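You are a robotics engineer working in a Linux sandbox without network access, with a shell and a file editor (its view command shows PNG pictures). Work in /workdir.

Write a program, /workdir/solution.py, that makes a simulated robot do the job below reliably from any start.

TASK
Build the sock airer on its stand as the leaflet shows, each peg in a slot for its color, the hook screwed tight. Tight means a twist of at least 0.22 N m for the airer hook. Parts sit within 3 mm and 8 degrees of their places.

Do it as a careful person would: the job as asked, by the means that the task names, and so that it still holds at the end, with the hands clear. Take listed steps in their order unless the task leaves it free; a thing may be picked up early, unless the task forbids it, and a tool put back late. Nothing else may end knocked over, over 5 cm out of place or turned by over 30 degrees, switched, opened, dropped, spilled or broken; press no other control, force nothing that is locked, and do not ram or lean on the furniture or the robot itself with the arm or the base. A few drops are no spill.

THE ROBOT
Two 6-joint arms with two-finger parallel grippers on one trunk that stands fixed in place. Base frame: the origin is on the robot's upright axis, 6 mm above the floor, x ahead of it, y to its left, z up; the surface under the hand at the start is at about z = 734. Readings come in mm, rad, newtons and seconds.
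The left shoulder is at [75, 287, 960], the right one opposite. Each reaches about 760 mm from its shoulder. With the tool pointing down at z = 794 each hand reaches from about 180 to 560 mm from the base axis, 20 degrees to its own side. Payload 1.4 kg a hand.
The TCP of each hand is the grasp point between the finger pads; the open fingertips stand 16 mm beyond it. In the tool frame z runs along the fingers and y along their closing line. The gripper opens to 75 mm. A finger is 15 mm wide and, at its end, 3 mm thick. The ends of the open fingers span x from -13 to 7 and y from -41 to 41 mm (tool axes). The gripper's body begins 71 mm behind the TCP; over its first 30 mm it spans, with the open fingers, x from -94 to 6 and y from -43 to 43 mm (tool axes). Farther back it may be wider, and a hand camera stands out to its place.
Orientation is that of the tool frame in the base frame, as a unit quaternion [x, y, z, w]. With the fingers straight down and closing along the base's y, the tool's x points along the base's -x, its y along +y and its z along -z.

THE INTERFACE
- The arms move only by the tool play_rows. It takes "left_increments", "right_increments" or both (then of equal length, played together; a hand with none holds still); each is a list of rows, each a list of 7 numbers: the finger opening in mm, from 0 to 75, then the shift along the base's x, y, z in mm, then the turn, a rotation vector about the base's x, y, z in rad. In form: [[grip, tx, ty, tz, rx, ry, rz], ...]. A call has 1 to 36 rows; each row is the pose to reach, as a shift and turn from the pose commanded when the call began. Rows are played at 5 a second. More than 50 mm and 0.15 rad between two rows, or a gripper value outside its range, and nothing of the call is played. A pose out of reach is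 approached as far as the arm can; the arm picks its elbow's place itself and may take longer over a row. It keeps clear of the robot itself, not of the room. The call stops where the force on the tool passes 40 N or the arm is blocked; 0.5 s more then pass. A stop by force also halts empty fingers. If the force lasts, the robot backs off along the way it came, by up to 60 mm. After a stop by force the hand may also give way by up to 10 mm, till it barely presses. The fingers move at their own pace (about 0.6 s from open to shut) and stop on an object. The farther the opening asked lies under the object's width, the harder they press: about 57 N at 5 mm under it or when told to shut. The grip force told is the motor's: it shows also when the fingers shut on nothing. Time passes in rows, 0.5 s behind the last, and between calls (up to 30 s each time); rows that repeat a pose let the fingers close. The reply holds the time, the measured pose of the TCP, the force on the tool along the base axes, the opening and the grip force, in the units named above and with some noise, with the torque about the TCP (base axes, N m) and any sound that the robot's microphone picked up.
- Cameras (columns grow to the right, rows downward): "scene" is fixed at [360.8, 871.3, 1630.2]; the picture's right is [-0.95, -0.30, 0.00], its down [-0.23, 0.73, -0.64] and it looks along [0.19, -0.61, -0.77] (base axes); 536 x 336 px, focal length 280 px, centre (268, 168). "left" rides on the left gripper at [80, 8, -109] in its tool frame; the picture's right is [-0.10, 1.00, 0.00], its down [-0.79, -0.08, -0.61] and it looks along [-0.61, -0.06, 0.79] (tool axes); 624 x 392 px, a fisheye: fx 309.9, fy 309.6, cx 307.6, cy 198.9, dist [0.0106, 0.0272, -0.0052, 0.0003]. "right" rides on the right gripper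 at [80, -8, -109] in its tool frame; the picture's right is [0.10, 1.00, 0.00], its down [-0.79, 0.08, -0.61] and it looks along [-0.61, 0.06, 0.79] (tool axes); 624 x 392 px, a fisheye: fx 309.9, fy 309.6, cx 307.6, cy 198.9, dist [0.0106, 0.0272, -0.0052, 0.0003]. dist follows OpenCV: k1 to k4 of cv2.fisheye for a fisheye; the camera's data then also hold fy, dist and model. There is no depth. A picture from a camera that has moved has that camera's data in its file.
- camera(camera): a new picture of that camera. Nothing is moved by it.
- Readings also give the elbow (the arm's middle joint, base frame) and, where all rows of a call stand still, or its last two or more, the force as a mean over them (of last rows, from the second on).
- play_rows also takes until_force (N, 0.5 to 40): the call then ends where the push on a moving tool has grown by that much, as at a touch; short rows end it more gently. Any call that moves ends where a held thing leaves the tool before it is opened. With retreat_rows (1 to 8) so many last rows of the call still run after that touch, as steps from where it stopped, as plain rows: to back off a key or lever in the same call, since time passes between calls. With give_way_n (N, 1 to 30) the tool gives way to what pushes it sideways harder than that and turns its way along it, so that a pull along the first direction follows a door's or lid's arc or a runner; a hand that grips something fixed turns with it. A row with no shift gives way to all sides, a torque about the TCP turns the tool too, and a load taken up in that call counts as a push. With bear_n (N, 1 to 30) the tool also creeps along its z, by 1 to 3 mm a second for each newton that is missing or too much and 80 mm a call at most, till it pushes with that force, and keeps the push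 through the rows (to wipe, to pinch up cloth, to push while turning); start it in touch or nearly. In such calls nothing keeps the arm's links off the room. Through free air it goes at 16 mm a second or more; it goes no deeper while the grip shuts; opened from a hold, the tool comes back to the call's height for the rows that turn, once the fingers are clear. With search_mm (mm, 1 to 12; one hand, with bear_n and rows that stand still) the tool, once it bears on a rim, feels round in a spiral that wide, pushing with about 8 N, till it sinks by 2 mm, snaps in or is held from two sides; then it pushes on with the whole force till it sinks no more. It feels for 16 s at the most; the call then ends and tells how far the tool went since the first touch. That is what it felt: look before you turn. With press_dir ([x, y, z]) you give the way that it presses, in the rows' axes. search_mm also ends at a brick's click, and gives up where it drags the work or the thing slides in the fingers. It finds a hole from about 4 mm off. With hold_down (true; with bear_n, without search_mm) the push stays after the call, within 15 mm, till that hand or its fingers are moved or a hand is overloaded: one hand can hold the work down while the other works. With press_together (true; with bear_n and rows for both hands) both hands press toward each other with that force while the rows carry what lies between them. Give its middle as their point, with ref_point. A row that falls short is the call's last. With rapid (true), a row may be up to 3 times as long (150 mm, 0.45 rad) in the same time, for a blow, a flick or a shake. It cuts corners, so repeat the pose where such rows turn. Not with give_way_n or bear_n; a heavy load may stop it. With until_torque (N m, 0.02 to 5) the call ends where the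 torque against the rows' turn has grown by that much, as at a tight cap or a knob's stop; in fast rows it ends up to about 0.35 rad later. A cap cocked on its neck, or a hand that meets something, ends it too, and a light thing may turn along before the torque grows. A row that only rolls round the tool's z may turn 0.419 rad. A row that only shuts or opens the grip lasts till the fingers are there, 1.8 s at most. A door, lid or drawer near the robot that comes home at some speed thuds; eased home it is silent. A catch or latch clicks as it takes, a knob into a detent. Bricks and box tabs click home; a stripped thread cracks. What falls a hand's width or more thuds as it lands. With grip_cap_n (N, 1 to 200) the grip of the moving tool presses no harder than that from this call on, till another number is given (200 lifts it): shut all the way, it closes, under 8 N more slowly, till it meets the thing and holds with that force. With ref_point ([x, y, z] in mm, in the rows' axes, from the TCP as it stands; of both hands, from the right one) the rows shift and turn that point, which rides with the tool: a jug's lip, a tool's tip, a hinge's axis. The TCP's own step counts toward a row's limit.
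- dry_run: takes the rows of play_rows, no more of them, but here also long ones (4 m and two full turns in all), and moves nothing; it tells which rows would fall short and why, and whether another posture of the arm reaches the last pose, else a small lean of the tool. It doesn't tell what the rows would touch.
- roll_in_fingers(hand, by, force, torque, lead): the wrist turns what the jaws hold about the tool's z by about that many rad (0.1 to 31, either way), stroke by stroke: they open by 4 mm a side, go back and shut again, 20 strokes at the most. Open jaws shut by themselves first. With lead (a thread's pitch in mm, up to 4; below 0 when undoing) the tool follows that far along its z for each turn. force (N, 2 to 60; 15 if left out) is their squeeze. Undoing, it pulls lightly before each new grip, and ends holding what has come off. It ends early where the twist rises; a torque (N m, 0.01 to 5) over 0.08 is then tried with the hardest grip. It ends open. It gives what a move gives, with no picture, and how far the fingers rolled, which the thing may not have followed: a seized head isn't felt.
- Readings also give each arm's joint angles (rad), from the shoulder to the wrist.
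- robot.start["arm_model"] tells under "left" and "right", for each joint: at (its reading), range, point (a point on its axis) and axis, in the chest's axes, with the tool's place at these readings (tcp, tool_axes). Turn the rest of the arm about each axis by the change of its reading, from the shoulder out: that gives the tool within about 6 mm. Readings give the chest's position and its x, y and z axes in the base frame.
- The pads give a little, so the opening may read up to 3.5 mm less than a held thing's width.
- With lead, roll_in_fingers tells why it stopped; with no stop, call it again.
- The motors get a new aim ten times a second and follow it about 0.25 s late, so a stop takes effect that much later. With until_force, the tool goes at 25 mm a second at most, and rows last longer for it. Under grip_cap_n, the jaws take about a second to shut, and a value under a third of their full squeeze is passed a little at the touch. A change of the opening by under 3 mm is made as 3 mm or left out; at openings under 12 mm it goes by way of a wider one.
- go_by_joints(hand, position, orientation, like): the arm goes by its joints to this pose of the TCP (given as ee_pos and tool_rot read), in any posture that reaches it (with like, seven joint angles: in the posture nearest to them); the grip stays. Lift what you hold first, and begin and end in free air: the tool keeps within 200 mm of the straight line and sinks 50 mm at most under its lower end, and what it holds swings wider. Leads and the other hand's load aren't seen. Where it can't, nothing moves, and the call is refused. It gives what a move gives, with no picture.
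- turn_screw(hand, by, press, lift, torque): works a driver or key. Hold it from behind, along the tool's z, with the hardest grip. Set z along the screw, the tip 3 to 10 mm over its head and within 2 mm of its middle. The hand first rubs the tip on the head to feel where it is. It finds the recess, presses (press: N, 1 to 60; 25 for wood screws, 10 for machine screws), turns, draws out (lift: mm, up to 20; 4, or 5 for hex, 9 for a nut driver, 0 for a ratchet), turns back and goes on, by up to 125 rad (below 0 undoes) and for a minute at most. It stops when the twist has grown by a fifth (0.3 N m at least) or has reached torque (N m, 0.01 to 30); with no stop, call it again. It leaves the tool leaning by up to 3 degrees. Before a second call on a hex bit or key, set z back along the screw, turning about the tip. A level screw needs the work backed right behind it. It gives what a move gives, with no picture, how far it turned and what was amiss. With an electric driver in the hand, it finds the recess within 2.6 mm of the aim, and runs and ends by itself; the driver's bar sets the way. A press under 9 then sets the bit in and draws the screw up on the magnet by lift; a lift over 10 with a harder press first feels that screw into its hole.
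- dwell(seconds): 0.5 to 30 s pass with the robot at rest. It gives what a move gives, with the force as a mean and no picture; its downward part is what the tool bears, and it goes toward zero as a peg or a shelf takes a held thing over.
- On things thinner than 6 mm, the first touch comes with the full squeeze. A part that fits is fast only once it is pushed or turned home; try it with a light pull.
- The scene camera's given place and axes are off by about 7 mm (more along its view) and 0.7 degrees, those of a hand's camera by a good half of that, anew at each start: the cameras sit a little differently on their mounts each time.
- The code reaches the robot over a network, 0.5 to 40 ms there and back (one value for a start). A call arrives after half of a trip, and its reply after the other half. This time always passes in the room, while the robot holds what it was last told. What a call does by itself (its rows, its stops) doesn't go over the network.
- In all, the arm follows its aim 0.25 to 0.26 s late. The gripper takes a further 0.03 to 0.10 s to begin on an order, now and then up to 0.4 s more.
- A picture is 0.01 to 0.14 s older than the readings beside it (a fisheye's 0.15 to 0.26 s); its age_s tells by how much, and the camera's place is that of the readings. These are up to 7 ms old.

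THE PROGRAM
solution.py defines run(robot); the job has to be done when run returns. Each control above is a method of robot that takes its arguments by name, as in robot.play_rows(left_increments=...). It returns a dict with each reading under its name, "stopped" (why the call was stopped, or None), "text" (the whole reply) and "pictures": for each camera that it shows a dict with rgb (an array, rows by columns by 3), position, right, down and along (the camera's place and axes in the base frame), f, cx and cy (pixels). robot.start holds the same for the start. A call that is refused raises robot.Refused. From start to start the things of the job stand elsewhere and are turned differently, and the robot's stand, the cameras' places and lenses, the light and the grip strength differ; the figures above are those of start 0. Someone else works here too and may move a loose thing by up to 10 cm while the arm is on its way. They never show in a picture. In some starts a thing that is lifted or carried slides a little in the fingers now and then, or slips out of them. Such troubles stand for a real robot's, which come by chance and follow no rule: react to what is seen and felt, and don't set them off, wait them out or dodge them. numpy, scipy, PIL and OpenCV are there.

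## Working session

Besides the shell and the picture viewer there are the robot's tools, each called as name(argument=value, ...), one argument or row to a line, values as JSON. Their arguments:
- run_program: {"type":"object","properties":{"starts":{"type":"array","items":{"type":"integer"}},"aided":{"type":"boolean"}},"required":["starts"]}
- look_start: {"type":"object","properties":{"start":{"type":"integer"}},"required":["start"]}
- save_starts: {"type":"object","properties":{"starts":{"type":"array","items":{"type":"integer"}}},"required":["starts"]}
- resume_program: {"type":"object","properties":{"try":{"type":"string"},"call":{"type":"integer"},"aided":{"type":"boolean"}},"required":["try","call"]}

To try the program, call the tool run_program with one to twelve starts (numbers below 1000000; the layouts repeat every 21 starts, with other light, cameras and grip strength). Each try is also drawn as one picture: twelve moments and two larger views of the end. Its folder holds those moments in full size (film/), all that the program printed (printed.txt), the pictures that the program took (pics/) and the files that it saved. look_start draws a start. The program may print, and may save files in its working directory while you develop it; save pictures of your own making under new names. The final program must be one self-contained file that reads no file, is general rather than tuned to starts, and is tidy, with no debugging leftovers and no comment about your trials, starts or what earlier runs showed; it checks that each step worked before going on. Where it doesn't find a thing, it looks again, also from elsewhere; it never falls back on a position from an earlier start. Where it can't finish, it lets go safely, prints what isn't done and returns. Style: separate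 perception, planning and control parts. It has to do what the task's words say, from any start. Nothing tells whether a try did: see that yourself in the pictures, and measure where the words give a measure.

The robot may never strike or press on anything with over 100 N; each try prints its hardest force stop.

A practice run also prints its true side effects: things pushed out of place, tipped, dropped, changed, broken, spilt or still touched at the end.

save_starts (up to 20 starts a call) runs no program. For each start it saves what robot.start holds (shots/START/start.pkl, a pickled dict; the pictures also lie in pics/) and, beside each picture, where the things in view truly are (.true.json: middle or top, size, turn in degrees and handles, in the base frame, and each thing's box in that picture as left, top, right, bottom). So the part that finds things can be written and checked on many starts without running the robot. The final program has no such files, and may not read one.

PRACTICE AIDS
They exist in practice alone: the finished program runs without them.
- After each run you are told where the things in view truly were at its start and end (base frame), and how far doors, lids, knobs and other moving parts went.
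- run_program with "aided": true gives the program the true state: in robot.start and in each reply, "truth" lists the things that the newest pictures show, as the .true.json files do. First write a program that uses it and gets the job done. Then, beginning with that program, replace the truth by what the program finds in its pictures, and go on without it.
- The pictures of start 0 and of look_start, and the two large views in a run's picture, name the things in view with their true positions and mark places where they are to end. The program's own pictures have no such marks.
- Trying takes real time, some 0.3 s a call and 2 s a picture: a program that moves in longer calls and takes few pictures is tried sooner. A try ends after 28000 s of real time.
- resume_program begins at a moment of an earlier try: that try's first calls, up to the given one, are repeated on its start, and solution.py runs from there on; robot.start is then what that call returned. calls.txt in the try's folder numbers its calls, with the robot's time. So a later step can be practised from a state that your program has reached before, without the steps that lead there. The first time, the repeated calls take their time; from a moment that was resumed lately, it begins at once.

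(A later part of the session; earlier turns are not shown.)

```bash
cd /workdir && cat src/d_pictures.py src/e_world.py
```

```text
# =============================================================================
# Perception 1: pictures, and the edges in them that a model of the scene predicts.
# =============================================================================

# Colours of top faces against a white table, by material.
COLOURS = np.array([(1.0, 1.0, 1.0), (0.98, 0.84, 0.52), (0.56, 0.37, 0.24), (0.40, 0.41, 0.47), (0.7, 0.7, 0.7),
                    (1.0, 0.88, 0.33), (0.26, 0.45, 0.80), (0.76, 0.22, 0.18), (0.36, 0.68, 0.43)])
GAMMA = 1.7
SIDE_SHADE = 0.68
LIGHTNESS_WEIGHT = 0.55


def features(rgb):
    """Log lightness, yellowness and redness."""
    r, g, b = np.moveaxis(np.maximum(rgb, 0) + 0.05, -1, 0)
    return np.stack([LIGHTNESS_WEIGHT * np.log((r + g + b) / 3), np.log((r + g) / (2 * b)), np.log(r / g)], -1)


class Lens:
    def __init__(self, data):
        self.f = np.array([data['f'], data.get('fy', data['f'])])
        self.centre = np.array([data['cx'], data['cy']])
        self.k = np.array(data['dist'])
        self.size = np.array(data['rgb'].shape[1::-1])

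    def bend(self, t):
        k, t2 = self.k, t * t
        return (t * (1 + t2 * (k[0] + t2 * (k[1] + t2 * (k[2] + t2 * k[3])))),
                1 + t2 * (3 * k[0] + t2 * (5 * k[1] + t2 * (7 * k[2] + 9 * t2 * k[3]))))

    def project(self, p):
        r = np.hypot(p[..., 0], p[..., 1]) + 1e-9
        return self.centre + self.f * p[..., :2] * (self.bend(np.arctan2(r, p[..., 2]))[0] / r)[..., None]

    def jacobian(self, p):
        """Pixels per mm along the camera's axes: (n, 2, 3)."""
        return np.stack([self.project(p + 0.05 * e) - self.project(p - 0.05 * e) for e in np.eye(3)], -1) * 10

    def rays(self, uv):
        xy = (np.asarray(uv, float) - self.centre) / self.f
        r = np.linalg.norm(xy, axis=-1) + 1e-9
        t = r.copy()
        for _ in range(5):
            value, slope = self.bend(t)
            t = t - (value - r) / slope
        return np.concatenate([xy * (np.sin(t) / r)[..., None], np.cos(t)[..., None]], -1)


def cast(solids, origin, rays):
    """First hits of rays on (shape, pose, scale) solids: distance, material, how far the face looks up."""
    depth = np.full(len(rays), np.inf)
    material = np.full(len(rays), TABLE)
    up = np.ones(len(rays))
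    for shape, t, scale in solids:
        o = (origin - t[:3, 3]) @ t[:3, :3] / scale
        d = rays @ t[:3, :3] / scale + 1e-12
        a, b = (shape.low - o) / d, (shape.high - o) / d
        near = np.flatnonzero(np.maximum(np.minimum(a, b).max(1), 0) < np.maximum(a, b).min(1))
        if not len(near):
            continue
        normals = shape.planes[..., :3]
        rate = np.einsum('skc,nc->nsk', normals, d[near]) + 1e-12
        crossing = -(normals @ o + shape.planes[..., 3]) / rate
        entries = np.where(rate < 0, crossing, -np.inf)
        enter = entries.max(2)
        enter[(enter > np.where(rate > 0, crossing, np.inf).min(2)) | (enter < 0)] = np.inf
        rows, piece = np.arange(len(near)), enter.argmin(1)
        closer = enter[rows, piece] < depth[near]
        rows, piece, near = rows[closer], piece[closer], near[closer]
        depth[near], material[near] = enter[rows, piece], shape.material[piece]
        up[near] = np.abs(normals[piece, entries[rows, piece].argmax(1)] @ t[2, :3])
    return depth, material, up


@dataclass
class Edges:
    """Edge samples of one body in one picture. Point and tangent are in the body's frame."""
    point: np.ndarray
    tangent: np.ndarray
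    pixel: np.ndarray
    normal: np.ndarray
    rounding: np.ndarray
    contrast: np.ndarray

    def pick(self, keep):
        return Edges(*(values[keep] for values in vars(self).values()))


class Picture:
    def __init__(self, data, mount, gap):
        self.lens = Lens(data)
        rgb = data['rgb'].astype(np.float32)
        self.mask_gripper(mount, gap)
        some = rgb[::4, ::4][self.free[::4, ::4]]
        paleness = some.min(1)
        low, high = np.percentile(paleness, (65, 95))
        self.rgb = rgb / np.median(some[(paleness >= low) & (paleness <= high)], axis=0).astype(np.float32)
        self.light = self.rgb ** GAMMA
        self.features = features(cv2.GaussianBlur(self.rgb, (0, 0), 0.6)).astype(np.float32)

    def mask_gripper(self, mount, gap, margin=2):
        width, height = self.lens.size
        hidden = np.zeros((height, width), np.uint8)
        rail = self.lens.project(apply(inv(mount), np.linspace((8, -64, -59), (8, 64, -59), 12)))
        outlines = [self.lens.project(apply(inv(mount), finger_outline(side, gap))) for side in (-1, 1)]
        for outline in outlines + [np.r_[rail, [(rail[-1, 0], height), (rail[0, 0], height)]]]:
            cv2.fillPoly(hidden, [outline.round().astype(np.int32)], 1)
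        v, u = np.mgrid[:height, :width]
        in_lens = np.hypot(u - self.lens.centre[0], v - self.lens.centre[1]) < 1.12 * self.lens.f[0]
        self.free = in_lens & (cv2.dilate(hidden, np.ones((2 * margin + 1,) * 2, np.uint8)) == 0)

    def is_free(self, uv):
        inside = np.all((uv > 2) & (uv < self.lens.size - 3), axis=-1)
        u, v = np.moveaxis(np.where(inside[..., None], uv, 0).round().astype(int), -1, 0)
        return inside & self.free[v, u]

    @staticmethod
    def sample(image, uv):
        return cv2.remap(image, uv.astype(np.float32), None, cv2.INTER_LINEAR, borderMode=cv2.BORDER_REPLICATE)

    def predict_edges(self, camera, solid, solids):
        """The edges of a body that show from this camera pose, with the contrast to expect across them."""
        shape, t, scale = solid
        e = shape.edges
        to_camera = inv(camera) @ t
        p = apply(to_camera, e[:, :3] * scale)
        tangent, face_a, face_b = (e[:, k:k + 3] @ to_camera[:3, :3].T for k in (3, 6, 9))
        view = unit(p)
        front_a, front_b = -(face_a * view).sum(1), -(face_b * view).sum(1)
        is_hole, radius = e[:, 12] < 0, np.maximum(e[:, 12], 0)
        crease = (front_a > 0) & (front_b > 0)
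        keep = np.where(is_hole, front_a > 0.25, np.maximum(front_a, front_b) > 0.02) & ~(crease & (radius > 0))
        keep &= (view[:, 2] > 0.3) & (np.abs((tangent * view).sum(1)) < 0.97) & self.is_free(self.lens.project(p))
        index = np.flatnonzero(keep)
        p, tangent, face_a, face_b, view, is_hole, radius = (
            v[index] for v in (p, tangent, face_a, face_b, view, is_hole, radius))
        across = unit(np.cross(tangent, view))
        across *= np.where((across * (face_a + face_b)).sum(1) < 0, -1, 1)[:, None]
        jacobian = self.lens.jacobian(p)
        along = unit(np.einsum('nij,nj->ni', jacobian, tangent))
        normal = np.c_[-along[:, 1], along[:, 0]]
        gain = np.einsum('ni,nij,nj->n', normal, jacobian, across)
        normal *= np.sign(gain)[:, None]
        rounding = np.abs(gain) * radius * scale
        pixel = self.lens.project(p) + normal * rounding[:, None]

        distance = np.linalg.norm(p, axis=1)
        offsets = np.stack([-1.6 - 0.5 * rounding, 1.6 + 0.5 * rounding, 0 * rounding - 0.05], 1)
        rays = self.lens.rays(pixel[:, None] + offsets[..., None] * normal[:, None]).reshape(-1, 3)
        depth, material, up = (v.reshape(-1, 3) for v in cast(solids, camera[:3, 3], rays @ camera[:3, :3].T))
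        colour = COLOURS[material[:, :2]] * (SIDE_SHADE + (1 - SIDE_SHADE) * up[:, :2])[..., None]
        contrast = features(colour[:, 1]) - features(colour[:, 0])
        inward = np.sign(np.einsum('ni,nij,nj->n', normal, jacobian, face_b))
        contrast[is_hole] = np.outer(inward[is_hole], (-0.4, 0, 0))
        seen = (depth[:, 2] > distance - 2.5 - 3 * radius) & (depth[:, :2].min(1) > distance - 14)
        seen &= (material[:, :2] != STEEL).all(1) & (material[:, :2] == e[index, 13:14]).any(1)
        seen &= np.linalg.norm(contrast, axis=1) > 0.1
        return Edges(e[index, :3], e[index, 3:6], pixel, normal, rounding, contrast).pick(seen)

    def find_edges(self, edges, reach):
        """Moves each predicted edge onto the best step of the expected kind within `reach` pixels."""
        if not len(edges.point):
            return edges
        steps = np.arange(-2 * int(reach + 3.5), 2 * int(reach + 3.5) + 1) / 2
        uv = edges.pixel[:, None] + steps[:, None] * edges.normal[:, None]
        size = np.linalg.norm(edges.contrast, axis=1)
        profile = np.einsum('nkc,nc->nk', self.sample(self.features, uv), edges.contrast / size[:, None])
        rise = np.zeros_like(profile)
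        rise[:, 2:-2] = (profile[:, 4:] - profile[:, :-4]) / size[:, None]
        peak = (rise >= np.roll(rise, 1, 1)) & (rise > np.roll(rise, -1, 1)) & (rise > 0.22) & (np.abs(steps) <= reach)
        score = np.where(peak & self.is_free(uv), np.minimum(rise, 0.8) * np.exp(-0.7 * (steps / reach) ** 2), 0)
        best = score.argmax(1)
        found = score.max(1) > 0
        edges, offset = edges.pick(found), steps[best[found]]
        if not len(offset):
            return edges
        near = np.arange(-4, 5) / 2
        for _ in range(2):
            rgb = self.sample(self.light, edges.pixel[:, None] + (offset[:, None] + near)[..., None] * edges.normal[:, None])
            step = rgb[:, -2:].mean(1) - rgb[:, :2].mean(1)
            slope = np.maximum(np.einsum('nkc,nc->nk', np.diff(rgb, axis=1), step), 0) ** 2 + 1e-12
            offset = offset + slope @ (near[1:] - 0.25) / slope.sum(1)
        edges.pixel = edges.pixel + offset[:, None] * edges.normal
        return edges


# =============================================================================
# Perception 2: one Kalman filter over the arms' errors, the kit's scale and every body's pose.
# =============================================================================

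PIXEL_SIGMA = 0.5
FULL_WEIGHT_EDGES = 40


def sigmas(x, y, z, roll, pitch, yaw):
    return np.array([x, y, z, roll * DEG, pitch * DEG, yaw * DEG])


@dataclass(eq=False)
class Body:
    """A thing whose pose is kept relative to its parent: the table (None), another body or an arm."""
    name: str
    shape: Shape
    block: slice
    parent: object = None
    local: np.ndarray = None
    sigma: np.ndarray = None

    @property
    def root(self):
        return self.parent.root if isinstance(self.parent, Body) else self


@dataclass
class Posture:
    """What an arm reads, and the way each joint last went."""
    q: np.ndarray
    last_way: np.ndarray
    gap: float


@dataclass
class View:
    arm: Arm
    posture: Posture
    picture: Picture
    support: dict = field(default_factory=dict)


class World:
    SCALE, HEIGHT = 2 * len(ERROR_SIGMA), 2 * len(ERROR_SIGMA) + 1

    def __init__(self, start, table_guess):
        n = len(ERROR_SIGMA)
        self.arms = {side: Arm(start, side) for side in HANDS}
        self.blocks = {self.arms[side]: slice(k * n, (k + 1) * n) for k, side in enumerate(HANDS)}
        self.postures, self.last_seen_from = {}, {}
        self.bodies = []
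        self.sigma = np.r_[ERROR_SIGMA, ERROR_SIGMA, 0.06, 10.0]
        self.cov = np.diag(self.sigma ** 2)
        self.set_state(np.r_[np.zeros(2 * n), 1.0, table_guess])

    def set_state(self, x):
        self.x = x
        self.scale, self.table = x[self.SCALE], x[self.HEIGHT]
        for arm, block in self.blocks.items():
            arm.errors = x[block]

    # ----- bodies

    def declare(self, name, shape):
        """A body that has no place yet."""
        body = Body(name, shape, slice(len(self.x), len(self.x) + 6))
        self.set_state(np.r_[self.x, np.zeros(6)])
        self.cov = np.pad(self.cov, (0, 6))
        return body

    def attach(self, body, parent, local, sigma):
        """Gives a body a new place, forgetting what was known of the old one."""
        body.parent, body.local, body.sigma = parent, np.array(local), sigma
        self.cov[body.block] = 0
        self.cov[:, body.block] = 0
        self.loosen(body, sigma)
        if body not in self.bodies:
            self.bodies.append(body)

    def loosen(self, body, sigma):
        self.cov[body.block, body.block] += np.diag(sigma ** 2)

    def lose(self, body):
        if body in self.bodies:
            self.bodies.remove(body)

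    def local_pose(self, body):
        d = self.x[body.block]
        return body.local @ pose(d[:3], rot(d[3:]))

    def sized(self, t):
        return pose(t[:3, 3] * self.scale, t[:3, :3])

    def tool(self, arm):
        posture = self.postures[arm]
        return arm.true_tool(posture.q, posture.last_way)

    def pose_of(self, body):
        return self.placed(body.parent, self.local_pose(body))

    def local_to(self, parent, t):
        """A pose in the world as one relative to a parent."""
        if parent is None:
            return shifted(t, -Z * self.table)
        if isinstance(parent, Arm):
            return inv(self.tool(parent)) @ t
        t = inv(self.pose_of(parent)) @ t
        return pose(t[:3, 3] / self.scale, t[:3, :3])

    def placed(self, parent, local):
        if parent is None:
            return shifted(local, Z * self.table)
        if isinstance(parent, Arm):
            return self.tool(parent) @ local
        return self.pose_of(parent) @ self.sized(local)

    def solid(self, body):
        return body.shape, self.pose_of(body), self.scale

    def camera(self, view):
        return view.arm.true_tool(view.posture.q, view.posture.last_way) @ view.arm.mount()

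    # ----- how things move with the state: rows are a twist about the world's origin, and growth

    @staticmethod
    def twist_at(point):
        return np.block([[np.eye(3), skew(point)], [np.zeros((3, 3)), np.eye(3)]])

    def arm_motion(self, arm, posture, with_mount):
        def place(errors):
            t = arm.true_tool(posture.q, posture.last_way, errors)
            return t @ arm.mount(errors) if with_mount else t

        here = place(arm.errors)
        steps = np.array([place(arm.errors + step) for step in 1e-5 * np.eye(len(ERROR_SIGMA))])
        spin = steps[:, :3, :3] @ here[:3, :3].T
        motion = np.zeros((7, len(self.x)))
        motion[:6, self.blocks[arm]] = self.twist_at(here[:3, 3]) @ np.c_[
            steps[:, :3, 3] - here[:3, 3], spin[:, 2, 1], spin[:, 0, 2], spin[:, 1, 0]].T * 1e5
        return motion

    def body_motion(self, body, tool_motions):
        t = self.pose_of(body)
        if isinstance(body.parent, Body):
            motion = self.body_motion(body.parent, tool_motions)
        else:
            motion = np.zeros((7, len(self.x)))
            if body.parent is None:
                motion[2, self.HEIGHT] = 1
            else:
                if body.parent not in tool_motions:
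                    tool_motions[body.parent] = self.arm_motion(body.parent, self.postures[body.parent], False)
                motion += tool_motions[body.parent]
            motion[:3, self.SCALE], motion[6, self.SCALE] = -t[:3, 3] / self.scale, 1 / self.scale
        motion[:6, body.block] = self.twist_at(t[:3, 3]) @ np.kron(np.eye(2), t[:3, :3])
        return motion

    def relative_motions(self, view, bodies):
        camera, tools = self.arm_motion(view.arm, view.posture, True), {}
        return {body: self.body_motion(body, tools) - camera for body in bodies}

    # ----- measuring

    def arrive(self, view):
        """What an arm's error model doesn't explain changes as the arm goes elsewhere."""
        before = self.last_seen_from.get(view.arm)
        self.last_seen_from[view.arm] = view.posture.q
        if before is not None:
            distance = norm(view.posture.q - before)
            kept = math.exp(-distance / 0.6 - min(0.08, 40 * distance))
            block = np.arange(len(self.x))[self.blocks[view.arm]][DRIFT]
            self.x[block] *= kept
            self.cov[block] *= kept
            self.cov[:, block] *= kept
            self.cov[block, block] += (1 - kept ** 2) * ERROR_SIGMA[DRIFT] ** 2

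    def residuals(self, view, body, edges):
        """How far found edges lie from the model's, and how that goes with the body's motion."""
        camera, lens = self.camera(view), view.picture.lens
        points = apply(self.pose_of(body), edges.point * self.scale)
        seen = apply(inv(camera), points)
        miss = ((edges.pixel - lens.project(seen)) * edges.normal).sum(1) - edges.rounding
        gain = np.einsum('ni,nij->nj', edges.normal, lens.jacobian(seen)) @ camera[:3, :3].T
        return miss, np.c_[gain, np.cross(points, gain), (points * gain).sum(1)]

    def solve(self, view, matches, prior, spreads):
        """Moves the state to the best fit of prior and edges; returns the information in the edges."""
        motions = self.relative_motions(view, matches)
        information = np.zeros_like(self.cov)
        for spread in spreads:
            information, pull = np.zeros_like(self.cov), np.zeros(len(self.x))
            for body, edges in matches.items():
                miss, gain = self.residuals(view, body, edges)
                weight = 1 / (1 + (miss / (2 * spread)) ** 2) ** 2
                weight *= min(1, FULL_WEIGHT_EDGES / (weight.sum() + 1e-9)) / spread ** 2
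                used = np.flatnonzero(np.any(motions[body], axis=0))
                rows = gain @ motions[body][:, used]
                information[np.ix_(used, used)] += rows.T @ (rows * weight[:, None])
                pull[used] += rows.T @ (weight * miss)
            self.move_to_best(prior, information, pull)
        return information

    def move_to_best(self, prior, information, pull):
        pull = pull + information @ (self.x - prior)
        self.set_state(prior + self.cov @ np.linalg.solve(np.eye(len(prior)) + information @ self.cov, pull))

    def commit(self, information):
        cov = np.linalg.solve(np.eye(len(self.x)) + self.cov @ information, self.cov)
        self.cov = (cov + cov.T) / 2
        for body in self.bodies:
            body.local = self.local_pose(body)
            self.x[body.block] = 0

    def fit_points(self, view, body, points, pixels, spread):
        """Fits points of a body, in its own frame, to where they show."""
        n, prior = len(points), self.x.copy()
        edges = Edges(np.tile(points, (2, 1)), np.zeros((2 * n, 3)), np.tile(pixels, (2, 1)), np.repeat(np.eye(2), n, 0),
                      np.zeros(2 * n), np.zeros((2 * n, 3)))
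        for factor in (30, 8, 2, 1):
            information = self.solve(view, {body: edges}, prior, [factor * spread])
        self.commit(information)

    def fit_fingers(self, view):
        """Finds how the camera sits on the gripper from the outline of the open fingers."""
        picture, arm, prior = view.picture, view.arm, self.x.copy()
        outlines = [finger_outline(side, view.posture.gap)[4:-11] for side in (-1, 1)]
        points = np.concatenate([(outline[1:] + outline[:-1]) / 2 for outline in outlines])
        steps = np.concatenate([side * np.diff(outline, axis=0) for side, outline in zip((-1, 1), outlines)])
        block = np.arange(len(prior))[self.blocks[arm]][MOUNT]
        picture.free = np.ones_like(picture.free)
        for reach in (20, 12, 6, 3, 2):
            mount = arm.mount()
            pixel = picture.lens.project(apply(inv(mount), points))
            along = unit(picture.lens.project(apply(inv(mount), points + 0.1 * steps)) - pixel)
            edges = picture.find_edges(Edges(points, steps, pixel, along[:, ::-1] * (1, -1), np.zeros(len(points)),
                                             np.tile((0.6, 0, 0), (len(points), 1))), reach)
            seen = apply(inv(mount), edges.point)
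            miss = ((edges.pixel - picture.lens.project(seen)) * edges.normal).sum(1)
            gain = -np.einsum('ni,nij->nj', edges.normal, picture.lens.jacobian(seen)) @ mount[:3, :3].T
            rows = np.zeros((len(miss), len(prior)))
            rows[:, block] = np.c_[gain, np.cross(edges.point - mount[:3, 3], gain)]
            weight = 0.2 / (1 + (miss / (reach / 2)) ** 2) ** 2
            information = rows.T @ (rows * weight[:, None])
            self.move_to_best(prior, information, rows.T @ (weight * miss))
        self.commit(information)
        picture.mask_gripper(arm.mount(), view.posture.gap)

    def fit(self, view, bodies=None, reaches=(7, 3.5, 2)):
        """Fits the model's edges to a picture. A body that doesn't show as expected is left out."""
        bodies = list(self.bodies if bodies is None else bodies)
        prior, picture = self.x.copy(), view.picture
        while True:
            for reach in reaches:
                camera, solids = self.camera(view), {body: self.solid(body) for body in self.bodies}
                expected = {body: picture.predict_edges(camera, solids[body], solids.values()) for body in bodies}
                expected = {body: edges for body, edges in expected.items() if len(edges.point) >= 6}
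                matches = {body: picture.find_edges(edges, reach) for body, edges in expected.items()}
                information = self.solve(view, matches, prior, [max(PIXEL_SIGMA, reach / k) for k in (2.5, 4, 7)])
            for body, edges in matches.items():
                view.support[body] = Support.of(expected[body], edges.pick(np.abs(self.residuals(view, body, edges)[0]) < 1.2))
            bodies = [body for body in matches if view.support[body].share > 0.4]
            if len(bodies) == len(matches):
                return self.commit(information)
            self.set_state(prior.copy())

    def save(self):
        return self.x.copy(), self.cov.copy(), [(body, body.parent, body.local) for body in self.bodies]

    def restore(self, saved):
        x, cov, places = saved
        self.set_state(x.copy())
        self.cov = cov.copy()
        self.bodies = [body for body, _, _ in places]
        for body, parent, local in places:
            body.parent, body.local = parent, local

    def start_over(self):
        """Keeps the estimates as starting values but forgets how sure they were."""
        sigma = np.r_[self.sigma, np.zeros(len(self.x) - len(self.sigma))]
        for body in self.bodies:
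            sigma[body.block] = body.sigma
        self.cov = np.diag(sigma ** 2)

    def anchor(self, body):
        """Pins the frame to the table and to a body that doesn't move."""
        information = np.zeros_like(self.cov)
        for k, sigma in ((self.HEIGHT, 0.01), (body.block.start, 0.01), (body.block.start + 1, 0.01), (body.block.start + 5, 1e-4)):
            information[k, k] = sigma ** -2
        self.commit(information)


@dataclass
class Support:
    """How many edges of a body should show in a picture, and what share of them does; also for its crosswise edges alone."""
    count: int = 0
    share: float = 0.0
    cross_count: int = 0
    cross_share: float = 0.0

    @staticmethod
    def of(expected, found):
        cross, cross_found = (int((np.abs(edges.tangent[:, 0]) < 0.7).sum()) for edges in (expected, found))
        return Support(len(expected.point), len(found.point) / len(expected.point), cross, cross_found / max(cross, 1))

    @staticmethod
    def pooled(supports):
        count, cross = sum(s.count for s in supports), sum(s.cross_count for s in supports)
        return Support(count, sum(s.count * s.share for s in supports) / max(count, 1),
                       cross, sum(s.cross_count * s.cross_share for s in supports) / max(cross, 1))

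    @property
    def good(self):
        return self.share > 0.55 and (self.cross_share > 0.45 or self.cross_count < 5)
```

```bash
cd /workdir && cat src/f_detect.py src/g_space.py
```

```text
# =============================================================================
# Perception 3: finding things of which nothing is known yet.
# =============================================================================

def colour_masks(picture):
    _, yellowness, redness = np.moveaxis(picture.features, -1, 0)
    bright = picture.rgb.max(2) > 0.25
    masks = {YELLOW: (yellowness > 0.3) & (redness < 0.25) & (redness > -0.08),
             BLUE: (yellowness < -0.27) & (redness < -0.12),
             RED: redness > 0.42,
             GREEN: (redness < -0.25) & (yellowness > -0.15)}
    return {colour: mask & picture.free & (bright | (colour == GREEN)) for colour, mask in masks.items()}


def blobs(picture, camera, height, colours, sizes, usable=True):
    """Patches of a colour whose size, at this height, is within the given range: colour, pixel, place."""
    found, masks = [], colour_masks(picture)
    for colour in colours:
        mask = cv2.morphologyEx((masks[colour] & usable).astype(np.uint8), cv2.MORPH_OPEN, np.ones((3, 3), np.uint8))
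        _, _, stats, centres = cv2.connectedComponentsWithStats(mask)
        for area, pixel in zip(stats[1:, 4], centres[1:]):
            ray = camera[:3, :3] @ picture.lens.rays(pixel)
            distance = (height - camera[2, 3]) / min(ray[2], -1e-3)
            if area >= 15 and sizes[0] < math.sqrt(area) * distance / picture.lens.f[0] < sizes[1]:
                found.append((colour, pixel, camera[:3, 3] + distance * ray))
    return found


def find_rack(picture, camera, table):
    """Matches the pattern of peg caps. Returns the rack's pose on the table, cap centres in its frame, and their pixels."""
    caps = np.array([slot + Z * CAP[2] / 2 for slot, _ in RACK_SLOTS])
    found = blobs(picture, camera, table + caps[0, 2], PEGS, (12, 32))
    if len(found) < 7:
        return None
    model, seen = caps[:, 0] + 1j * caps[:, 1], np.array([complex(*place[:2]) for _, _, place in found])
    alike = np.array([colour for _, colour in RACK_SLOTS])[:, None] == [colour for colour, _, _ in found]
    best = (6, None)
    for (a, i), (b, j) in itertools.combinations(np.argwhere(alike), 2):
        if not 0 < abs(model[a] - model[b]) < 120:
            continue
        turn = (seen[i] - seen[j]) / (model[a] - model[b])
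        if 0.75 < abs(turn) < 1.35:
            origin = seen[i] - turn * model[a]
            distance = np.where(alike, np.abs((origin + turn * model)[:, None] - seen), np.inf)
            score = np.maximum(0, 1 - (distance.min(1) / 22) ** 2).sum()
            if score > best[0]:
                best = score, (origin, turn, distance)
    if best[1] is None:
        return None
    origin, turn, distance = best[1]
    matched = distance.min(1) < 18
    pixels = np.array([pixel for _, pixel, _ in found])[distance.argmin(1)]
    return flat_pose((origin.real, origin.imag, 0), np.angle(turn)), caps[matched], pixels[matched]


def material_odds(picture):
    """For each pixel, how much it looks like table, wood, the brown strip, the dark stand or the green knob."""
    lightness, yellowness, redness = np.moveaxis(picture.features, -1, 0)

    def within(value, low, high, soft):
        return np.clip(np.minimum(value - low, high - value) / soft + 0.5, 0, 1)

    return {TABLE: within(lightness, -0.2, 1, 0.1) * within(yellowness, -0.13, 0.13, 0.08) * within(redness, -0.07, 0.07, 0.04),
            WOOD: within(lightness, -0.42, 1, 0.1) * within(yellowness, 0.2, 1.2, 0.1) * within(redness, 0.03, 0.27, 0.05),
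            BROWN: within(lightness, -0.9, -0.2, 0.1) * within(yellowness, 0.15, 1.2, 0.1) * within(redness, 0.2, 0.7, 0.08),
            DARK: within(lightness, -2, -0.3, 0.1) * within(yellowness, -0.3, 0.12, 0.08) * within(redness, -0.14, 0.1, 0.05),
            GREEN: within(yellowness, -0.15, 0.8, 0.1) * within(redness, -1.2, -0.22, 0.1)}


def silhouette(picture, camera, solids, skip=None):
    covered = np.zeros(picture.free.shape, np.uint8)
    for shape, t, scale in solids:
        for piece, material in zip(shape.pieces, shape.material):
            if material == skip:
                continue
            points = apply(inv(camera) @ t, scale * (piece if len(piece) > 8 else (piece[:, None] + piece).reshape(-1, 3) / 2))
            if points[:, 2].min() > 0:
                cv2.fillConvexPoly(covered, cv2.convexHull((8 * picture.lens.project(points)).round().astype(np.int32)), 1, shift=3)
    return covered


@dataclass
class Sight:
    """A picture, where it was taken from, and its pixels that no known thing covers."""
    picture: Picture
    camera: np.ndarray
    usable: np.ndarray

    @staticmethod
    def of(world, view, without=()):
        camera = world.camera(view)
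        covered = silhouette(view.picture, camera, [world.solid(body) for body in world.bodies if body not in without])
        return Sight(view.picture, camera, view.picture.free & (cv2.dilate(covered, np.ones((3, 3), np.uint8)) == 0))

    def pixels(self, points):
        return self.picture.lens.project(apply(inv(self.camera), points))

    def shows(self, points):
        uv = self.pixels(points)
        free = self.picture.is_free(uv)
        u, v = np.moveaxis(np.where(free[..., None], uv, 0).round().astype(int), -1, 0)
        return free & self.usable[v, u]

    def likeness(self, solids, colour):
        """For each solid, how well its outline agrees with the patch of this colour that it lies on."""
        masks = [silhouette(self.picture, self.camera, [solid], STEEL) for solid in solids]
        x, y, w, h = cv2.boundingRect(np.bitwise_or.reduce(masks))
        window = np.s_[y:y + h, x:x + w]
        usable = self.usable[window]
        patch = colour_masks(self.picture)[colour][window] & usable
        masks = np.array([mask[window] > 0 for mask in masks]) & usable
        return ((masks & patch).sum((1, 2)) + 1) / ((masks | patch).sum((1, 2)) + 10)

    def wire_contrast(self, places, scale):
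        """For each pose of the hook, how much a thin line stands out where its wire would be."""
        wire = scale * np.concatenate([np.linspace(a, b, 3, endpoint=False) for a, b in zip(WIRE[:-1], WIRE[1:])])
        points = np.array([apply(t, wire) for t in places])
        across = unit(np.cross(np.gradient(points, axis=1), points - self.camera[:3, 3]))
        left, a, b, c, right = (self.picture.sample(self.picture.features, self.pixels(points + d * across))
                                for d in (-4.5, -1.1, 0, 1.1, 4.5))
        contrast = np.mean([np.minimum(*(np.linalg.norm(v - side, axis=-1) for side in (left, right))) for v in (a, b, c)], 0)
        contrast = np.clip(contrast - 0.7 * np.linalg.norm(left - right, axis=-1), 0, 0.1)
        return (np.sqrt(contrast) * self.shows(points)).mean(1)

    def hole_contrast(self, places, scale):
        """For each pose of the hook, whether the knob's hole shows dark where it should."""
        points = np.array([apply(t, scale * np.r_[ring(2, 0, 6), ring(9, 0, 6)]) for t in places])
        lightness = self.picture.sample(self.picture.features, self.pixels(points))[..., 0]
        facing = np.array([t[:3, 2] @ unit(t[:3, 3] - self.camera[:3, 3]) for t in places])
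        darkness = np.median(lightness[:, 6:], axis=1) - lightness[:, :6].min(1)
        return np.clip(darkness - 0.12, -0.12, 0.12) * np.clip(3 * facing - 0.6, 0, 1)


def resting(shape, scale, r, xy):
    """The pose on the table with this attitude and with the first piece's middle over xy."""
    points = scale * np.vstack(shape.pieces) @ r.T
    return pose(np.r_[xy - (scale * r @ shape.pieces[0].mean(0))[:2], -points[:, 2].min()], r)


def lying(shape, roll):
    """The attitude in which a thing that is rolled so lies on its first piece and on its far end, which points along x."""
    way = np.sign(shape.pieces[-1][:, 2].mean() - shape.pieces[0][:, 2].mean())
    r = turns(1, way * (90 + np.arange(20)) * DEG) @ rot(Z * roll)
    head, tail = ((np.vstack(pieces) @ r[:, 2].T).min(0) for pieces in (shape.pieces[:1], shape.pieces[1:]))
    return r[np.abs(head - tail).argmin()]


def spots_of(sights, height, colour, sizes):
    """Places where the pictures agree on a patch of a colour, the best attested first; with each, the sights that show it best."""
    found = [(sight, place) for sight in sights for _, _, place in blobs(sight.picture, sight.camera, height, [colour], sizes, sight.usable)]

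    def worth(entry):
        sight, place = entry
        away = sight.camera[:3, 3] - place
        return sight.shows(place + np.r_[ring(22, 0), ring(50, -8)]).mean() ** 2 * away[2] / norm(away) ** 2

    while found:
        places = np.array([place for _, place in found])
        near = np.linalg.norm(places[:, None] - places, axis=2) < 14
        best = near[near.sum(1).argmax()]
        yield np.median(places[best], axis=0), sorted(itertools.compress(found, best), key=worth)[::-1][:4]
        found = list(itertools.compress(found, ~best))


def hook_poses(spot, witnesses, table, scale, most=4):
    """The likeliest poses on the table, with their scores, for a hook whose knob is at this spot."""
    attitudes = [np.eye(3)] + [lying(HOOK, roll * DEG) for roll in (-110, -70, 70, 110)]
    places = [resting(HOOK, scale, rot(Z * yaw * DEG) @ r, spot[:2]) for r in attitudes for yaw in range(0, 360, 6)]
    scores = 0
    for sight, place in witnesses:
        raised = [shifted(t, np.r_[(place - spot)[:2], table]) for t in places]
        scores += (sight.likeness([(HOOK, t, scale) for t in raised], GREEN) + 2 * sight.wire_contrast(raised, scale)
                   + sight.hole_contrast(raised, scale))
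    axes = np.array(places)[:, :3, 2]
    for _ in range(most):
        k = scores.argmax()
        yield scores[k] / len(witnesses), places[k]
        scores[axes @ axes[k] > 0.85] = -np.inf


class TopView:
    """What the pictures show on a level plane, as maps of each material."""

    CELL = 2.5

    def __init__(self, sights, height, low=(-350, -750), high=(1000, 1200)):
        self.corner = np.array(low, float)
        self.size = np.ceil((high - self.corner) / self.CELL).astype(int)
        self.xy = self.corner + self.CELL * np.dstack(np.indices(self.size))
        points = np.dstack([self.xy, np.full(self.size, height)]).astype(np.float32)
        self.weight = np.zeros(self.size, np.float32)
        totals = dict.fromkeys((TABLE, WOOD, BROWN, DARK, GREEN), 0)
        for sight in sights:
            picture, camera, usable = sight.picture, sight.camera, sight.usable
            seen = apply(inv(camera), points).astype(np.float32)
            uv = picture.lens.project(seen).astype(np.float32)
            distance = np.linalg.norm(seen, axis=-1)
            steepness = (camera[2, 3] - height) / distance
            weight = cv2.remap(usable.astype(np.float32), uv, None, cv2.INTER_NEAREST) * (steepness > 0.35)
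            weight *= steepness ** 4 * (400 / np.maximum(distance, 200)) ** 2
            self.weight += weight
            for material, odds in material_odds(picture).items():
                totals[material] = totals[material] + weight * cv2.remap(odds, uv, None, cv2.INTER_LINEAR)
        self.maps = {material: total / (self.weight + 1e-6) for material, total in totals.items()}
        self.maps[None] = np.maximum(self.maps[TABLE], 0.6 * (self.weight == 0))

    def at(self, material, places):
        """Places are complex numbers: x + 1j * y."""
        i, j = (np.clip(((v - c) / self.CELL).round().astype(int), 0, n - 1)
                for v, c, n in zip((places.real, places.imag), self.corner, self.size))
        return self.maps[material][i, j]

    def matches(self, material, length, width, most=4):
        """Poses on the table for a rectangle of this material with bare table around it, the likeliest first."""
        along, ends, sides = np.linspace(-1, 1, 14)[:, None] * (length / 2 - 5), np.array([[-1], [1]]), np.array([-1j, 1j])
        across = np.array([-1j, 0, 1j]) * (width / 2 - 5)
        inside, beside = (along + sides * (width / 2 - 4)).ravel(), (along + sides * (width / 2 + 8)).ravel()
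        tips, beyond = (ends * (length / 2 + d) + across for d in (-5, 6))

        def scores(centres, yaws):
            def mean(kind, points):
                return self.at(kind, centres[:, None] + np.exp(1j * yaws)[:, None] * points).mean(1)

            return (mean(material, inside) ** 2 * mean(None, beside) * (0.5 + 0.5 * mean(None, beyond.ravel()))
                    * (0.3 + 0.7 * mean(material, tips[0]) * mean(material, tips[1])))

        window = int(2 * width / self.CELL)
        likely = (cv2.blur(self.maps[material], (5, 5)) > 0.45) & (cv2.blur(self.maps[None], (window, window)) > 0.2)
        centres = self.xy[::2, ::2][likely[::2, ::2]] @ (1, 1j)
        yaws = np.arange(0, 180, 2.5) * DEG
        table = np.array([scores(centres, np.full(len(centres), yaw)) for yaw in yaws])
        for _ in range(most):
            if table.max(initial=0) < 0.1:
                return
            k, i = np.unravel_index(table.argmax(), table.shape)
            table[np.outer(np.abs(wrap(yaws - yaws[k], math.pi)) < 0.3, np.abs(centres - centres[i]) < 0.8 * STRIP_WIDTH)] = 0
            dx, dy, turn = grid(np.arange(-8, 9), np.arange(-8, 9), np.arange(-8, 9) * 0.4 * DEG)
            values = scores(centres[i] + dx + 1j * dy, yaws[k] + turn)
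            dx, dy, turn = (np.average(v, weights=(values / values.max()) ** 30) for v in (dx, dy, turn))
            yield flat_pose((centres[i].real + dx, centres[i].imag + dy, 0), yaws[k] + turn)

    def cover_up(self, shape, t, scale):
        """Takes a thing that has been found off the maps."""
        outline = apply(t, scale * (np.vstack(shape.pieces)[:, None] + ring(7, 0, 6)).reshape(-1, 3))[:, :2]
        cells = ((outline - self.corner) / self.CELL).round().astype(np.int32)[:, ::-1].copy()
        covered = cv2.fillConvexPoly(np.zeros(self.size, np.uint8), cv2.convexHull(cells), 1) > 0
        for material, values in self.maps.items():
            values[covered] = 0.6 if material is None else 0
# =============================================================================
# Planning 1: free space, ways through it, and places to look from.
# =============================================================================

TRUNK = pose((-20, 0, 700)), np.array([150.0, 400.0, 230.0])
FAR = 60.0


def poses(positions, rotations):
    t = np.tile(np.eye(4), np.broadcast_shapes(np.shape(positions)[:-1], np.shape(rotations)[:-2]) + (1, 1))
    t[..., :3, 3], t[..., :3, :3] = positions, rotations
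    return t


def shape_balls(shape, scale):
    """Points along the edges of a shape's bounds, as balls."""
    points = []
    for lo, hi in shape.bounds:
        longest = np.argmax(hi - lo)
        points += itertools.product(*(np.linspace(lo[k], hi[k], 2 + int((hi[k] - lo[k]) / 14) * (k == longest)) for k in range(3)))
    return np.c_[np.array(points) * scale, np.zeros(len(points))]


def carried(balls, t):
    return np.c_[apply(t, balls[:, :3]), balls[:, 3]]


class Space:
    """The table and boxes on it. Solids are (shape, pose, scale)."""

    def __init__(self, floor, solids, fixtures=(TRUNK,)):
        boxes = [*fixtures] + [(t @ pose(scale * (lo + hi) / 2), scale * (hi - lo) / 2)
                               for shape, t, scale in solids for lo, hi in shape.bounds]
        self.floor = floor
        self.frames, self.halves = np.array([inv(t) for t, _ in boxes]), np.array([half for _, half in boxes])

    def box_distances(self, points, near=slice(None)):
        frames = self.frames[near]
        local = (points @ frames[:, :3, :3].reshape(-1, 3).T).reshape(len(points), -1, 3) + frames[:, :3, 3]
        beyond = np.abs(local) - self.halves[near]
        return np.sqrt((np.maximum(beyond, 0) ** 2).sum(2)) + np.minimum(beyond.max(2), 0)

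    def clearance(self, t, balls, floor=True):
        """The least distance of balls that ride with each pose from anything, up to FAR."""
        middle = (balls[:, :3].min(0) + balls[:, :3].max(0)) / 2
        size = (np.linalg.norm(balls[:, :3] - middle, axis=1) + balls[:, 3]).max()
        result = []
        for one in np.reshape(t, (-1, 4, 4)):
            points = apply(one, balls[:, :3])
            lowest = (points[:, 2] - balls[:, 3]).min()
            least = min(FAR, lowest - self.floor if floor else FAR)
            near = self.box_distances(apply(one, middle[None]))[0] < size + FAR
            if near.any():
                least = min(least, (self.box_distances(points, near).min(1) - balls[:, 3]).min())
            result.append(least)
        return np.reshape(result, np.shape(t)[:-2])


def joint_line(arm, waypoints, length=32.0, turn=0.11):
    """Postures along straight lines in joint space, in steps of at most this length and turn; without the first."""
    path = []
    for a, b in zip(waypoints[:-1], waypoints[1:]):
        t = arm.fk(np.linspace(a, b, 9))
        spin = np.arccos(np.clip((np.einsum('nij,nij->n', t[1:, :3, :3], t[:-1, :3, :3]) - 1) / 2, -1, 1))
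        steps = 8 * max(np.linalg.norm(np.diff(t[:, :3, 3], axis=0), axis=1).max() / length, spin.max() / turn)
        path.append(np.linspace(a, b, max(1, math.ceil(steps)) + 1)[1:])
    return np.concatenate(path)


def find_way(arm, start, goal, space, balls):
    """Waypoints from one posture to another that keep clear, by raising the arm as far as needed."""
    ends = space.clearance(arm.true_tool(np.array([start, goal])), balls)
    places = arm.fk(np.array([start, goal]))[:, :3, 3]

    def raised(q, height, back):
        t = arm.fk(q)
        inward = unit((arm.foot - t[:3, 3]) * (1, 1, 0))
        for extra in range(0, 130, 10):
            via = arm.ik(shifted(t, Z * height + inward * (back + extra)))
            if via[2] > min(q[2], 0.55):
                break
        return np.clip(via, arm.low + 0.03, arm.high - 0.03)

    best = (-np.inf, None)
    for top, back in ((None, 0), (25, 0), (60, 0), (100, 20), (150, 40), (100, 110), (210, 60)):
        waypoints = [start, goal]
        if top is not None:
            waypoints[1:1] = [raised(q, places[:, 2].max() + top - place[2], back) for q, place in zip((start, goal), places)]
        path = joint_line(arm, waypoints, 16, 0.08)
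        away = np.linalg.norm(arm.fk(path)[:, None, :3, 3] - places, axis=2)
        needed = np.minimum(24, (np.minimum(ends, 24) - 4 + 0.2 * away).min(1))
        spare = (space.clearance(arm.true_tool(path), balls) - needed).min()
        if spare > best[0]:
            best = spare, waypoints
        if spare >= 0:
            break
    return best[1] if best[0] > -10 else None


def posture_at(arm, azimuth, radius, height, pitch, roll=0.0):
    """The posture with the tool leaning outward at this place; azimuth is toward the arm's own side."""
    heading = rot(Z * arm.sign * azimuth)
    t = pose(arm.foot + heading @ (radius, 0, height), heading @ rot(-Y * pitch) @ rot(Z * roll) @ DOWN)
    return np.clip(arm.ik(t), arm.low + 0.1, arm.high - 0.1)


def viewpoints(arm, lens, point, distance, roll=None):
    """Postures that show a point ahead of the fingers, the steepest and nearest first."""
    rolls = np.arange(-105, 106, 35) * DEG if roll is None else [roll]
    pitch, lean, spin, away = grid(np.arange(-10, 56, 8) * DEG, np.arange(-24, 25, 12) * DEG, rolls, distance * np.array([1, 1.15, 1.35, 1.6, 2]))
    heading = math.atan2(*(point - arm.foot)[1::-1])
    r = turns(2, heading) @ turns(1, -pitch) @ turns(0, lean) @ turns(2, spin) @ DOWN
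    mount = arm.mount()
    sight = r @ (mount[:3, :3] @ lens.rays(lens.centre - (0, 0.27 * lens.f[1])))
    q = arm.readings_for(poses(point - sight * away[:, None] - r @ mount[:3, 3], r))
    cost = away / distance + 2.5 * (1 + sight[:, 2]) + 0.15 * np.abs(spin) + 0.3 * np.abs(lean)
    return q[[k for k in np.argsort(cost) if arm.slack(q[k]) > 0.1 and q[k, 2] > 0.6]]
```

```bash
cd /workdir && cat src/h_grasps.py src/j_control.py src/l_worker.py
```

```text
# =============================================================================
# Planning 2: ways to hold a part, and which of them take it from where it is to where it belongs.
# =============================================================================

JAW_PLAY = 12.0
TIP_REACH, TIP_HALF_WIDTH = 15.5, 6.0
REGRASP_COST = 3.0


@dataclass
class Grasps:
    """Tool poses in the part's frame, what speaks against each, and the part's width between the pads."""
    tools: np.ndarray
    costs: np.ndarray
    width: float

    @staticmethod
    def pinch(points, closings, up, tilts, room, width):
        """Pinches at these points, with the tool tilted about the closing line and its tips at most `room` under the point."""
        tools, costs = [], []
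        for (point, cost), closing, side, tilt in itertools.product(points, closings, (1, -1), np.asarray(tilts) * DEG):
            y = side * unit(closing - up * (closing @ up))
            r = np.c_[np.cross(y, -up), y, -up] @ rot(Y * tilt)
            back = max(3.0, TIP_REACH + (TIP_HALF_WIDTH * abs(math.sin(tilt)) - room) / math.cos(tilt))
            tools.append(pose(point - back * r[:, 2], r))
            costs.append(cost + 0.8 * (tilt + 10 * DEG) ** 2)
        return Grasps(np.array(tools), np.array(costs), width)

    def pick(self, keep):
        return Grasps(self.tools[keep], self.costs[keep], self.width)


def grasps_for(shape, scale, up):
    """How a part can be pinched while this direction of its frame points up."""
    tilts = range(-56, 57, 4)
    if shape is HOOK:
        points = [(scale * Z * KNOB_HEIGHT / 2, 0)]
        if up[2] > 0.8:
            closings = ring(1, 0, 36)[5:14]
            grasps = Grasps.pinch(points, closings, Z, tilts, scale * KNOB_HEIGHT / 2 - 2, 1.95 * scale * KNOB_RADIUS)
        else:
            grasps = Grasps.pinch(points, [np.cross(up, Z)], up, tilts, scale * KNOB_RADIUS - 5, 1.95 * scale * KNOB_RADIUS)
    elif shape in PEGS.values():
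        points = [(scale * Z * CAP[2] / 2, 0)]
        across = int(abs(up[1]) < 0.7)
        room = CAP[2 if up[2] > 0.7 else 1 - across] * scale / 2 - 2.5
        grasps = Grasps.pinch(points, [np.eye(3)[across]], up, tilts, room, CAP[across] * scale)
    else:
        half, height = shape.bounds[0, 1, 0] - 9, shape.bounds[0, 1, 2]
        points = [(scale * np.array([x, 0, height / 2]), (x / 110) ** 2) for x in np.linspace(-half, half, 2 * round(half / 14) + 1)]
        grasps = Grasps.pinch(points, [Y], Z * np.sign(up[2]), range(-56, 57, 7), scale * height / 2 - 2, scale * STRIP_WIDTH)
    alone = Space(-np.inf, [(shape, np.eye(4), scale)], fixtures=())
    return grasps.pick(alone.clearance(grasps.tools, gripper_balls(grasps.width + JAW_PLAY)) > 1.5)


@dataclass(eq=False)
class Station:
    """A pose in which a part is taken or put down. The hand goes straight up or down by `lift` there."""
    place: np.ndarray
    lift: float
    cost: float = 0.0
    about: object = None


def reach_costs(arm, tools, lifts):
    """What speaks against working at these tool poses and straight above them; infinite out of reach."""
    cost = 0
    for share in (0, 1):
        raised = tools.copy()
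        raised[..., 2, 3] += share * lifts
        q = arm.readings_for(raised)
        slack = arm.slack(q)
        wrist = np.linalg.norm((arm.chain(q)[..., 3, :] - arm.foot)[..., :2], axis=-1)
        strain = 2 * np.maximum(0, 0.9 - q[..., 2]) + 3 * np.maximum(0, 0.25 - slack) + 0.3 * (q[..., 4] - math.pi / 2) ** 2
        cost = np.maximum(cost, np.where((slack > 0.05) & (wrist > 170), strain, np.inf))
    return cost


def plan_route(arms, grasps, space, sources, goals, stops=(), most_legs=3):
    """The cheapest chain of legs (arm, grasp, from, to) from a source to a goal by way of stops, and its cost."""
    stations = [*sources, *goals, *stops]
    places, lifts, fees = (np.array([getattr(station, k) for station in stations]) for k in ('place', 'lift', 'cost'))
    tools = places[:, None] @ grasps.tools
    table = np.concatenate([reach_costs(arm, tools, lifts[:, None]) + grasps.costs / 2 for arm in arms], 1) + fees[:, None]
    first, last, between = np.split(np.arange(len(stations)), [len(sources), len(sources) + len(goals)])
    balls, count, checked = gripper_balls(grasps.width + JAW_PLAY), len(grasps.tools), set()
    tips = balls[:, 2] > 8

    def check(station, grasp):
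        checked.add((station, grasp))
        tool = tools[station, grasp]
        room = space.clearance(np.array([shifted(tool, Z * lifts[station] * share) for share in (0, 0.5, 1)]), balls[~tips]).min()
        free = min(room, space.clearance(tool, balls[tips]) + 0.5) > 2
        table[station, grasp::count] += 0.12 * max(0, 10 - room) if free else np.inf

    while True:
        rows, arrived, trail, best = first, np.zeros(len(first)), [], (np.inf, None)
        for _ in range(most_legs if len(between) else 1):
            options = arrived[:, None] + table[rows]
            holding = options.min(0)
            origin = rows[options.argmin(0)]
            ends = holding + table[last]
            if ends.min() < best[0]:
                goal, way = np.unravel_index(ends.argmin(), ends.shape)
                legs = [(origin[way], way, last[goal])]
                for earlier_origin, ways in trail[::-1]:
                    stop = legs[0][0]
                    legs.insert(0, (earlier_origin[ways[stop - between[0]]], ways[stop - between[0]], stop))
                best = ends.min(), legs
            if not len(between) or best[0] < holding.min() + REGRASP_COST:
                break
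            options = holding + table[between]
            trail.append((origin, options.argmin(1)))
            rows, arrived = between, options.min(1) + REGRASP_COST
        if best[1] is None:
            return np.inf, None
        open_points = {(station, way % count) for a, way, b in best[1] for station in (a, b)} - checked
        if not open_points:
            return best[0], [(arms[way // count], grasps.tools[way % count], stations[a], stations[b]) for a, way, b in best[1]]
        for station, grasp in open_points:
            check(station, grasp)
# =============================================================================
# Control: one hand's moves, on soft joints with friction.
# =============================================================================

MOST_ROWS = 36


class Trouble(Exception):
    """A step that didn't work out."""


class Hand:
    def __init__(self, robot, world, side):
        self.robot, self.world, self.side, self.arm = robot, world, side, world.arms[side]
        self.reply, self.grip, self.held = robot.start, FULL_GAP, None
        self.aim = self.arm.joints_from(robot.start)
        world.postures[self.arm] = Posture(self.aim, np.zeros(6), robot.start[side + '_finger_gap'])
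        data = robot.start['pictures'][side]
        axes = Rotation.from_matrix(np.array([data['right'], data['down'], data['along']]).T).as_matrix()
        self.arm.camera_mount = inv(self.arm.fk(self.aim)) @ pose(data['position'], axes)
        self.lens = Lens(data)

    @property
    def q(self):
        return self.world.postures[self.arm].q

    @property
    def gap(self):
        return self.world.postures[self.arm].gap

    @property
    def tool(self):
        return self.world.tool(self.arm)

    def look(self):
        data = self.robot.camera(camera=self.side)['pictures'][self.side]
        return View(self.arm, self.world.postures[self.arm], Picture(data, self.arm.mount(), self.gap))

    def play(self, aims, **options):
        """Plays rows that command these postures. Returns why they were cut short, or None."""
        for first in range(0, len(aims), MOST_ROWS):
            part, here = aims[first:first + MOST_ROWS], self.arm.fk(self.aim)
            rows = [[float(self.grip), *difference(t, here).tolist()] for t in self.arm.fk(part)]
            self.reply = self.robot.play_rows(**{self.side + '_increments': rows}, **options)
            before, q = self.world.postures[self.arm], self.arm.joints_from(self.reply)
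            last_way = before.last_way
            for step in (np.diff(part, axis=0) if np.abs(q - before.q).max() > 0.05 and len(part) > 1 else [q - before.q]):
                last_way = np.clip(last_way + step / 0.0015, -1, 1)
            self.world.postures[self.arm] = Posture(q, last_way, self.reply[self.side + '_finger_gap'])
            trouble = self.reply['stopped'] or ('short' if 'out of reach' in self.reply['text'] else None)
            self.aim = q if trouble else part[-1]
            if trouble:
                return trouble
        return None

    def travel(self, waypoints):
        path = joint_line(self.arm, [self.aim, *waypoints[1:]])
        return self.play(np.r_[path[:-1], np.linspace(path[-2] if len(path) > 1 else self.aim, path[-1], 6)[[3, 5]]])

    def set_grip(self, gap):
        self.grip = float(np.clip(gap, 0, FULL_GAP))
        return self.play(np.array([self.aim] * 3))

    @property
    def lead(self):
        """How far the commanded pose lies beyond the one reached."""
        return difference(self.arm.fk(self.aim), self.arm.fk(self.q))

    def follow(self, tools):
        """Moves through these true poses, with the command leading as it does now."""
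        q = self.arm.readings_for(np.array([self.tool, *tools]))
        return self.play(np.clip(self.aim + q[1:] - q[0], self.arm.low, self.arm.high))

    def nudge(self, d, step=10.0):
        rows = max(1, math.ceil(max(norm(d[:3]) / step, norm(d[3:]) / 0.08)))
        return self.follow([nudged(self.tool, d * (k + 1) / rows) for k in range(rows)])

    def move_to(self, tool, step=10.0):
        return self.nudge(difference(tool, self.tool), step)

    def settle(self, tool, tolerance=0.5, tries=7):
        """Works the tool up to a pose against the joints' friction. Tells whether it got there."""
        if norm(difference(tool, self.tool)[:3]) > 5:
            self.move_to(tool)
        for attempt in range(tries + 1):
            d = difference(tool, self.tool)
            if max(norm(d[:2]), abs(d[2]) / 2, 100 * norm(d[3:])) < tolerance * (1 + attempt / 10):
                return True
            if attempt == tries or norm(self.lead[:3]) > 16:
                break
            self.nudge(0.6 * d)
        return norm(d[:3]) < 2.5

    def wiggle(self, radius, turn=0.0):
        """Circles sideways, twisting a little, and comes back."""
        here, count = self.tool, 16
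        swell = np.sin(np.linspace(0, math.pi, count + 1)[1:]) ** 0.5
        return self.follow([nudged(here, size * np.r_[radius * math.cos(k), radius * math.sin(k), 0, 0, 0, turn * math.sin(1.7 * k)])
                            for k, size in enumerate(np.nan_to_num(swell))])

    def lower(self, tool, push=8.0):
        """Goes straight down onto a pose, working the load past what it catches on. Returns the height that is left."""
        free_lead, top, wiggles = self.lead[2], self.tool[2, 3], [2.5, 4.0]
        for _ in range(24):
            d = difference(tool, self.tool)
            pushing = free_lead - self.lead[2]
            if d[2] > -0.3:
                break
            if pushing < push:
                steer = 0.5 * d * (top - self.tool[2, 3] < 5)
                steer[2] = -min(9, 2 - d[2], push + 3 - pushing)
                self.nudge(steer, 4)
            elif d[2] < -1.5 and wiggles:
                self.wiggle(wiggles.pop(0), 1.5 * DEG)
            else:
                break
        self.nudge(np.r_[0, 0, max(0, free_lead - self.lead[2] - 5), 0, 0, 0])
        return self.tool[2, 3] - tool[2, 3]
# =============================================================================
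# The worker: takes one part and puts it somewhere, looking before each step.
# =============================================================================

HOVER = 30.0
JUST_GRIPPED = sigmas(0.8, 0.8, 0.8, 1.0, 1.0, 1.0)
SEATED = sigmas(0.5, 0.5, 1.0, 1.0, 1.0, 1.5)


@dataclass
class Seat:
    """Where a part belongs on another, and the height from which it is guided there."""
    parent: Body
    local: np.ndarray
    depth: float


class Worker(Scout):
    def observe(self, hand, *bodies):
        """Fits the model to a new picture; tells whether these bodies show as they should."""
        view = self.look(hand)
        self.world.fit(view)
        return all(view.support.get(body, Support()).good for body in bodies)

    def take(self, hand, body, grasp, width, lift):
        world = self.world

        def target():
            return world.pose_of(body) @ grasp

        hand.grip = width + JAW_PLAY
        self.go(hand, hand.arm.readings_for(shifted(target(), Z * HOVER)))
        world.loosen(body, body.sigma / 4)
        if not self.observe(hand, body):
            raise Trouble(f'the {body.name} is not where it was')
        hand.move_to(shifted(target(), Z * HOVER))
        hand.move_to(target())
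        self.observe(hand, body)
        hand.settle(target(), 0.8)
        hand.set_grip(width - 8)
        if abs(hand.gap - width + 1) > 4:
            raise Trouble(f'the {body.name} is not between the fingers')
        world.attach(body, hand.arm, inv(grasp), JUST_GRIPPED)
        hand.held = body
        hand.move_to(shifted(hand.tool, Z * lift))
        self.observe(hand, body)

    def put(self, hand, parent, local, depth, width):
        world, body = self.world, hand.held

        def target(height=0.0):
            return shifted(world.placed(parent, local), Z * height) @ inv(body.local)

        self.go(hand, hand.arm.readings_for(target(depth + 14)))
        world.loosen(body, JUST_GRIPPED)
        self.observe(hand, body)
        hand.settle(target(depth + 4), 1.0)
        self.observe(hand, body)
        hand.settle(target(depth + 3))
        left = hand.lower(target())
        print('left %.1f' % left)
        hand.set_grip(width + JAW_PLAY)
        hand.held = None
        world.attach(body, parent, local, SEATED if parent else ON_TABLE)
        hand.move_to(shifted(hand.tool, Z * HOVER))
        self.observe(hand, body)
        print('seat', difference(body.local, local) / np.r_[1, 1, 1, DEG, DEG, DEG])
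```

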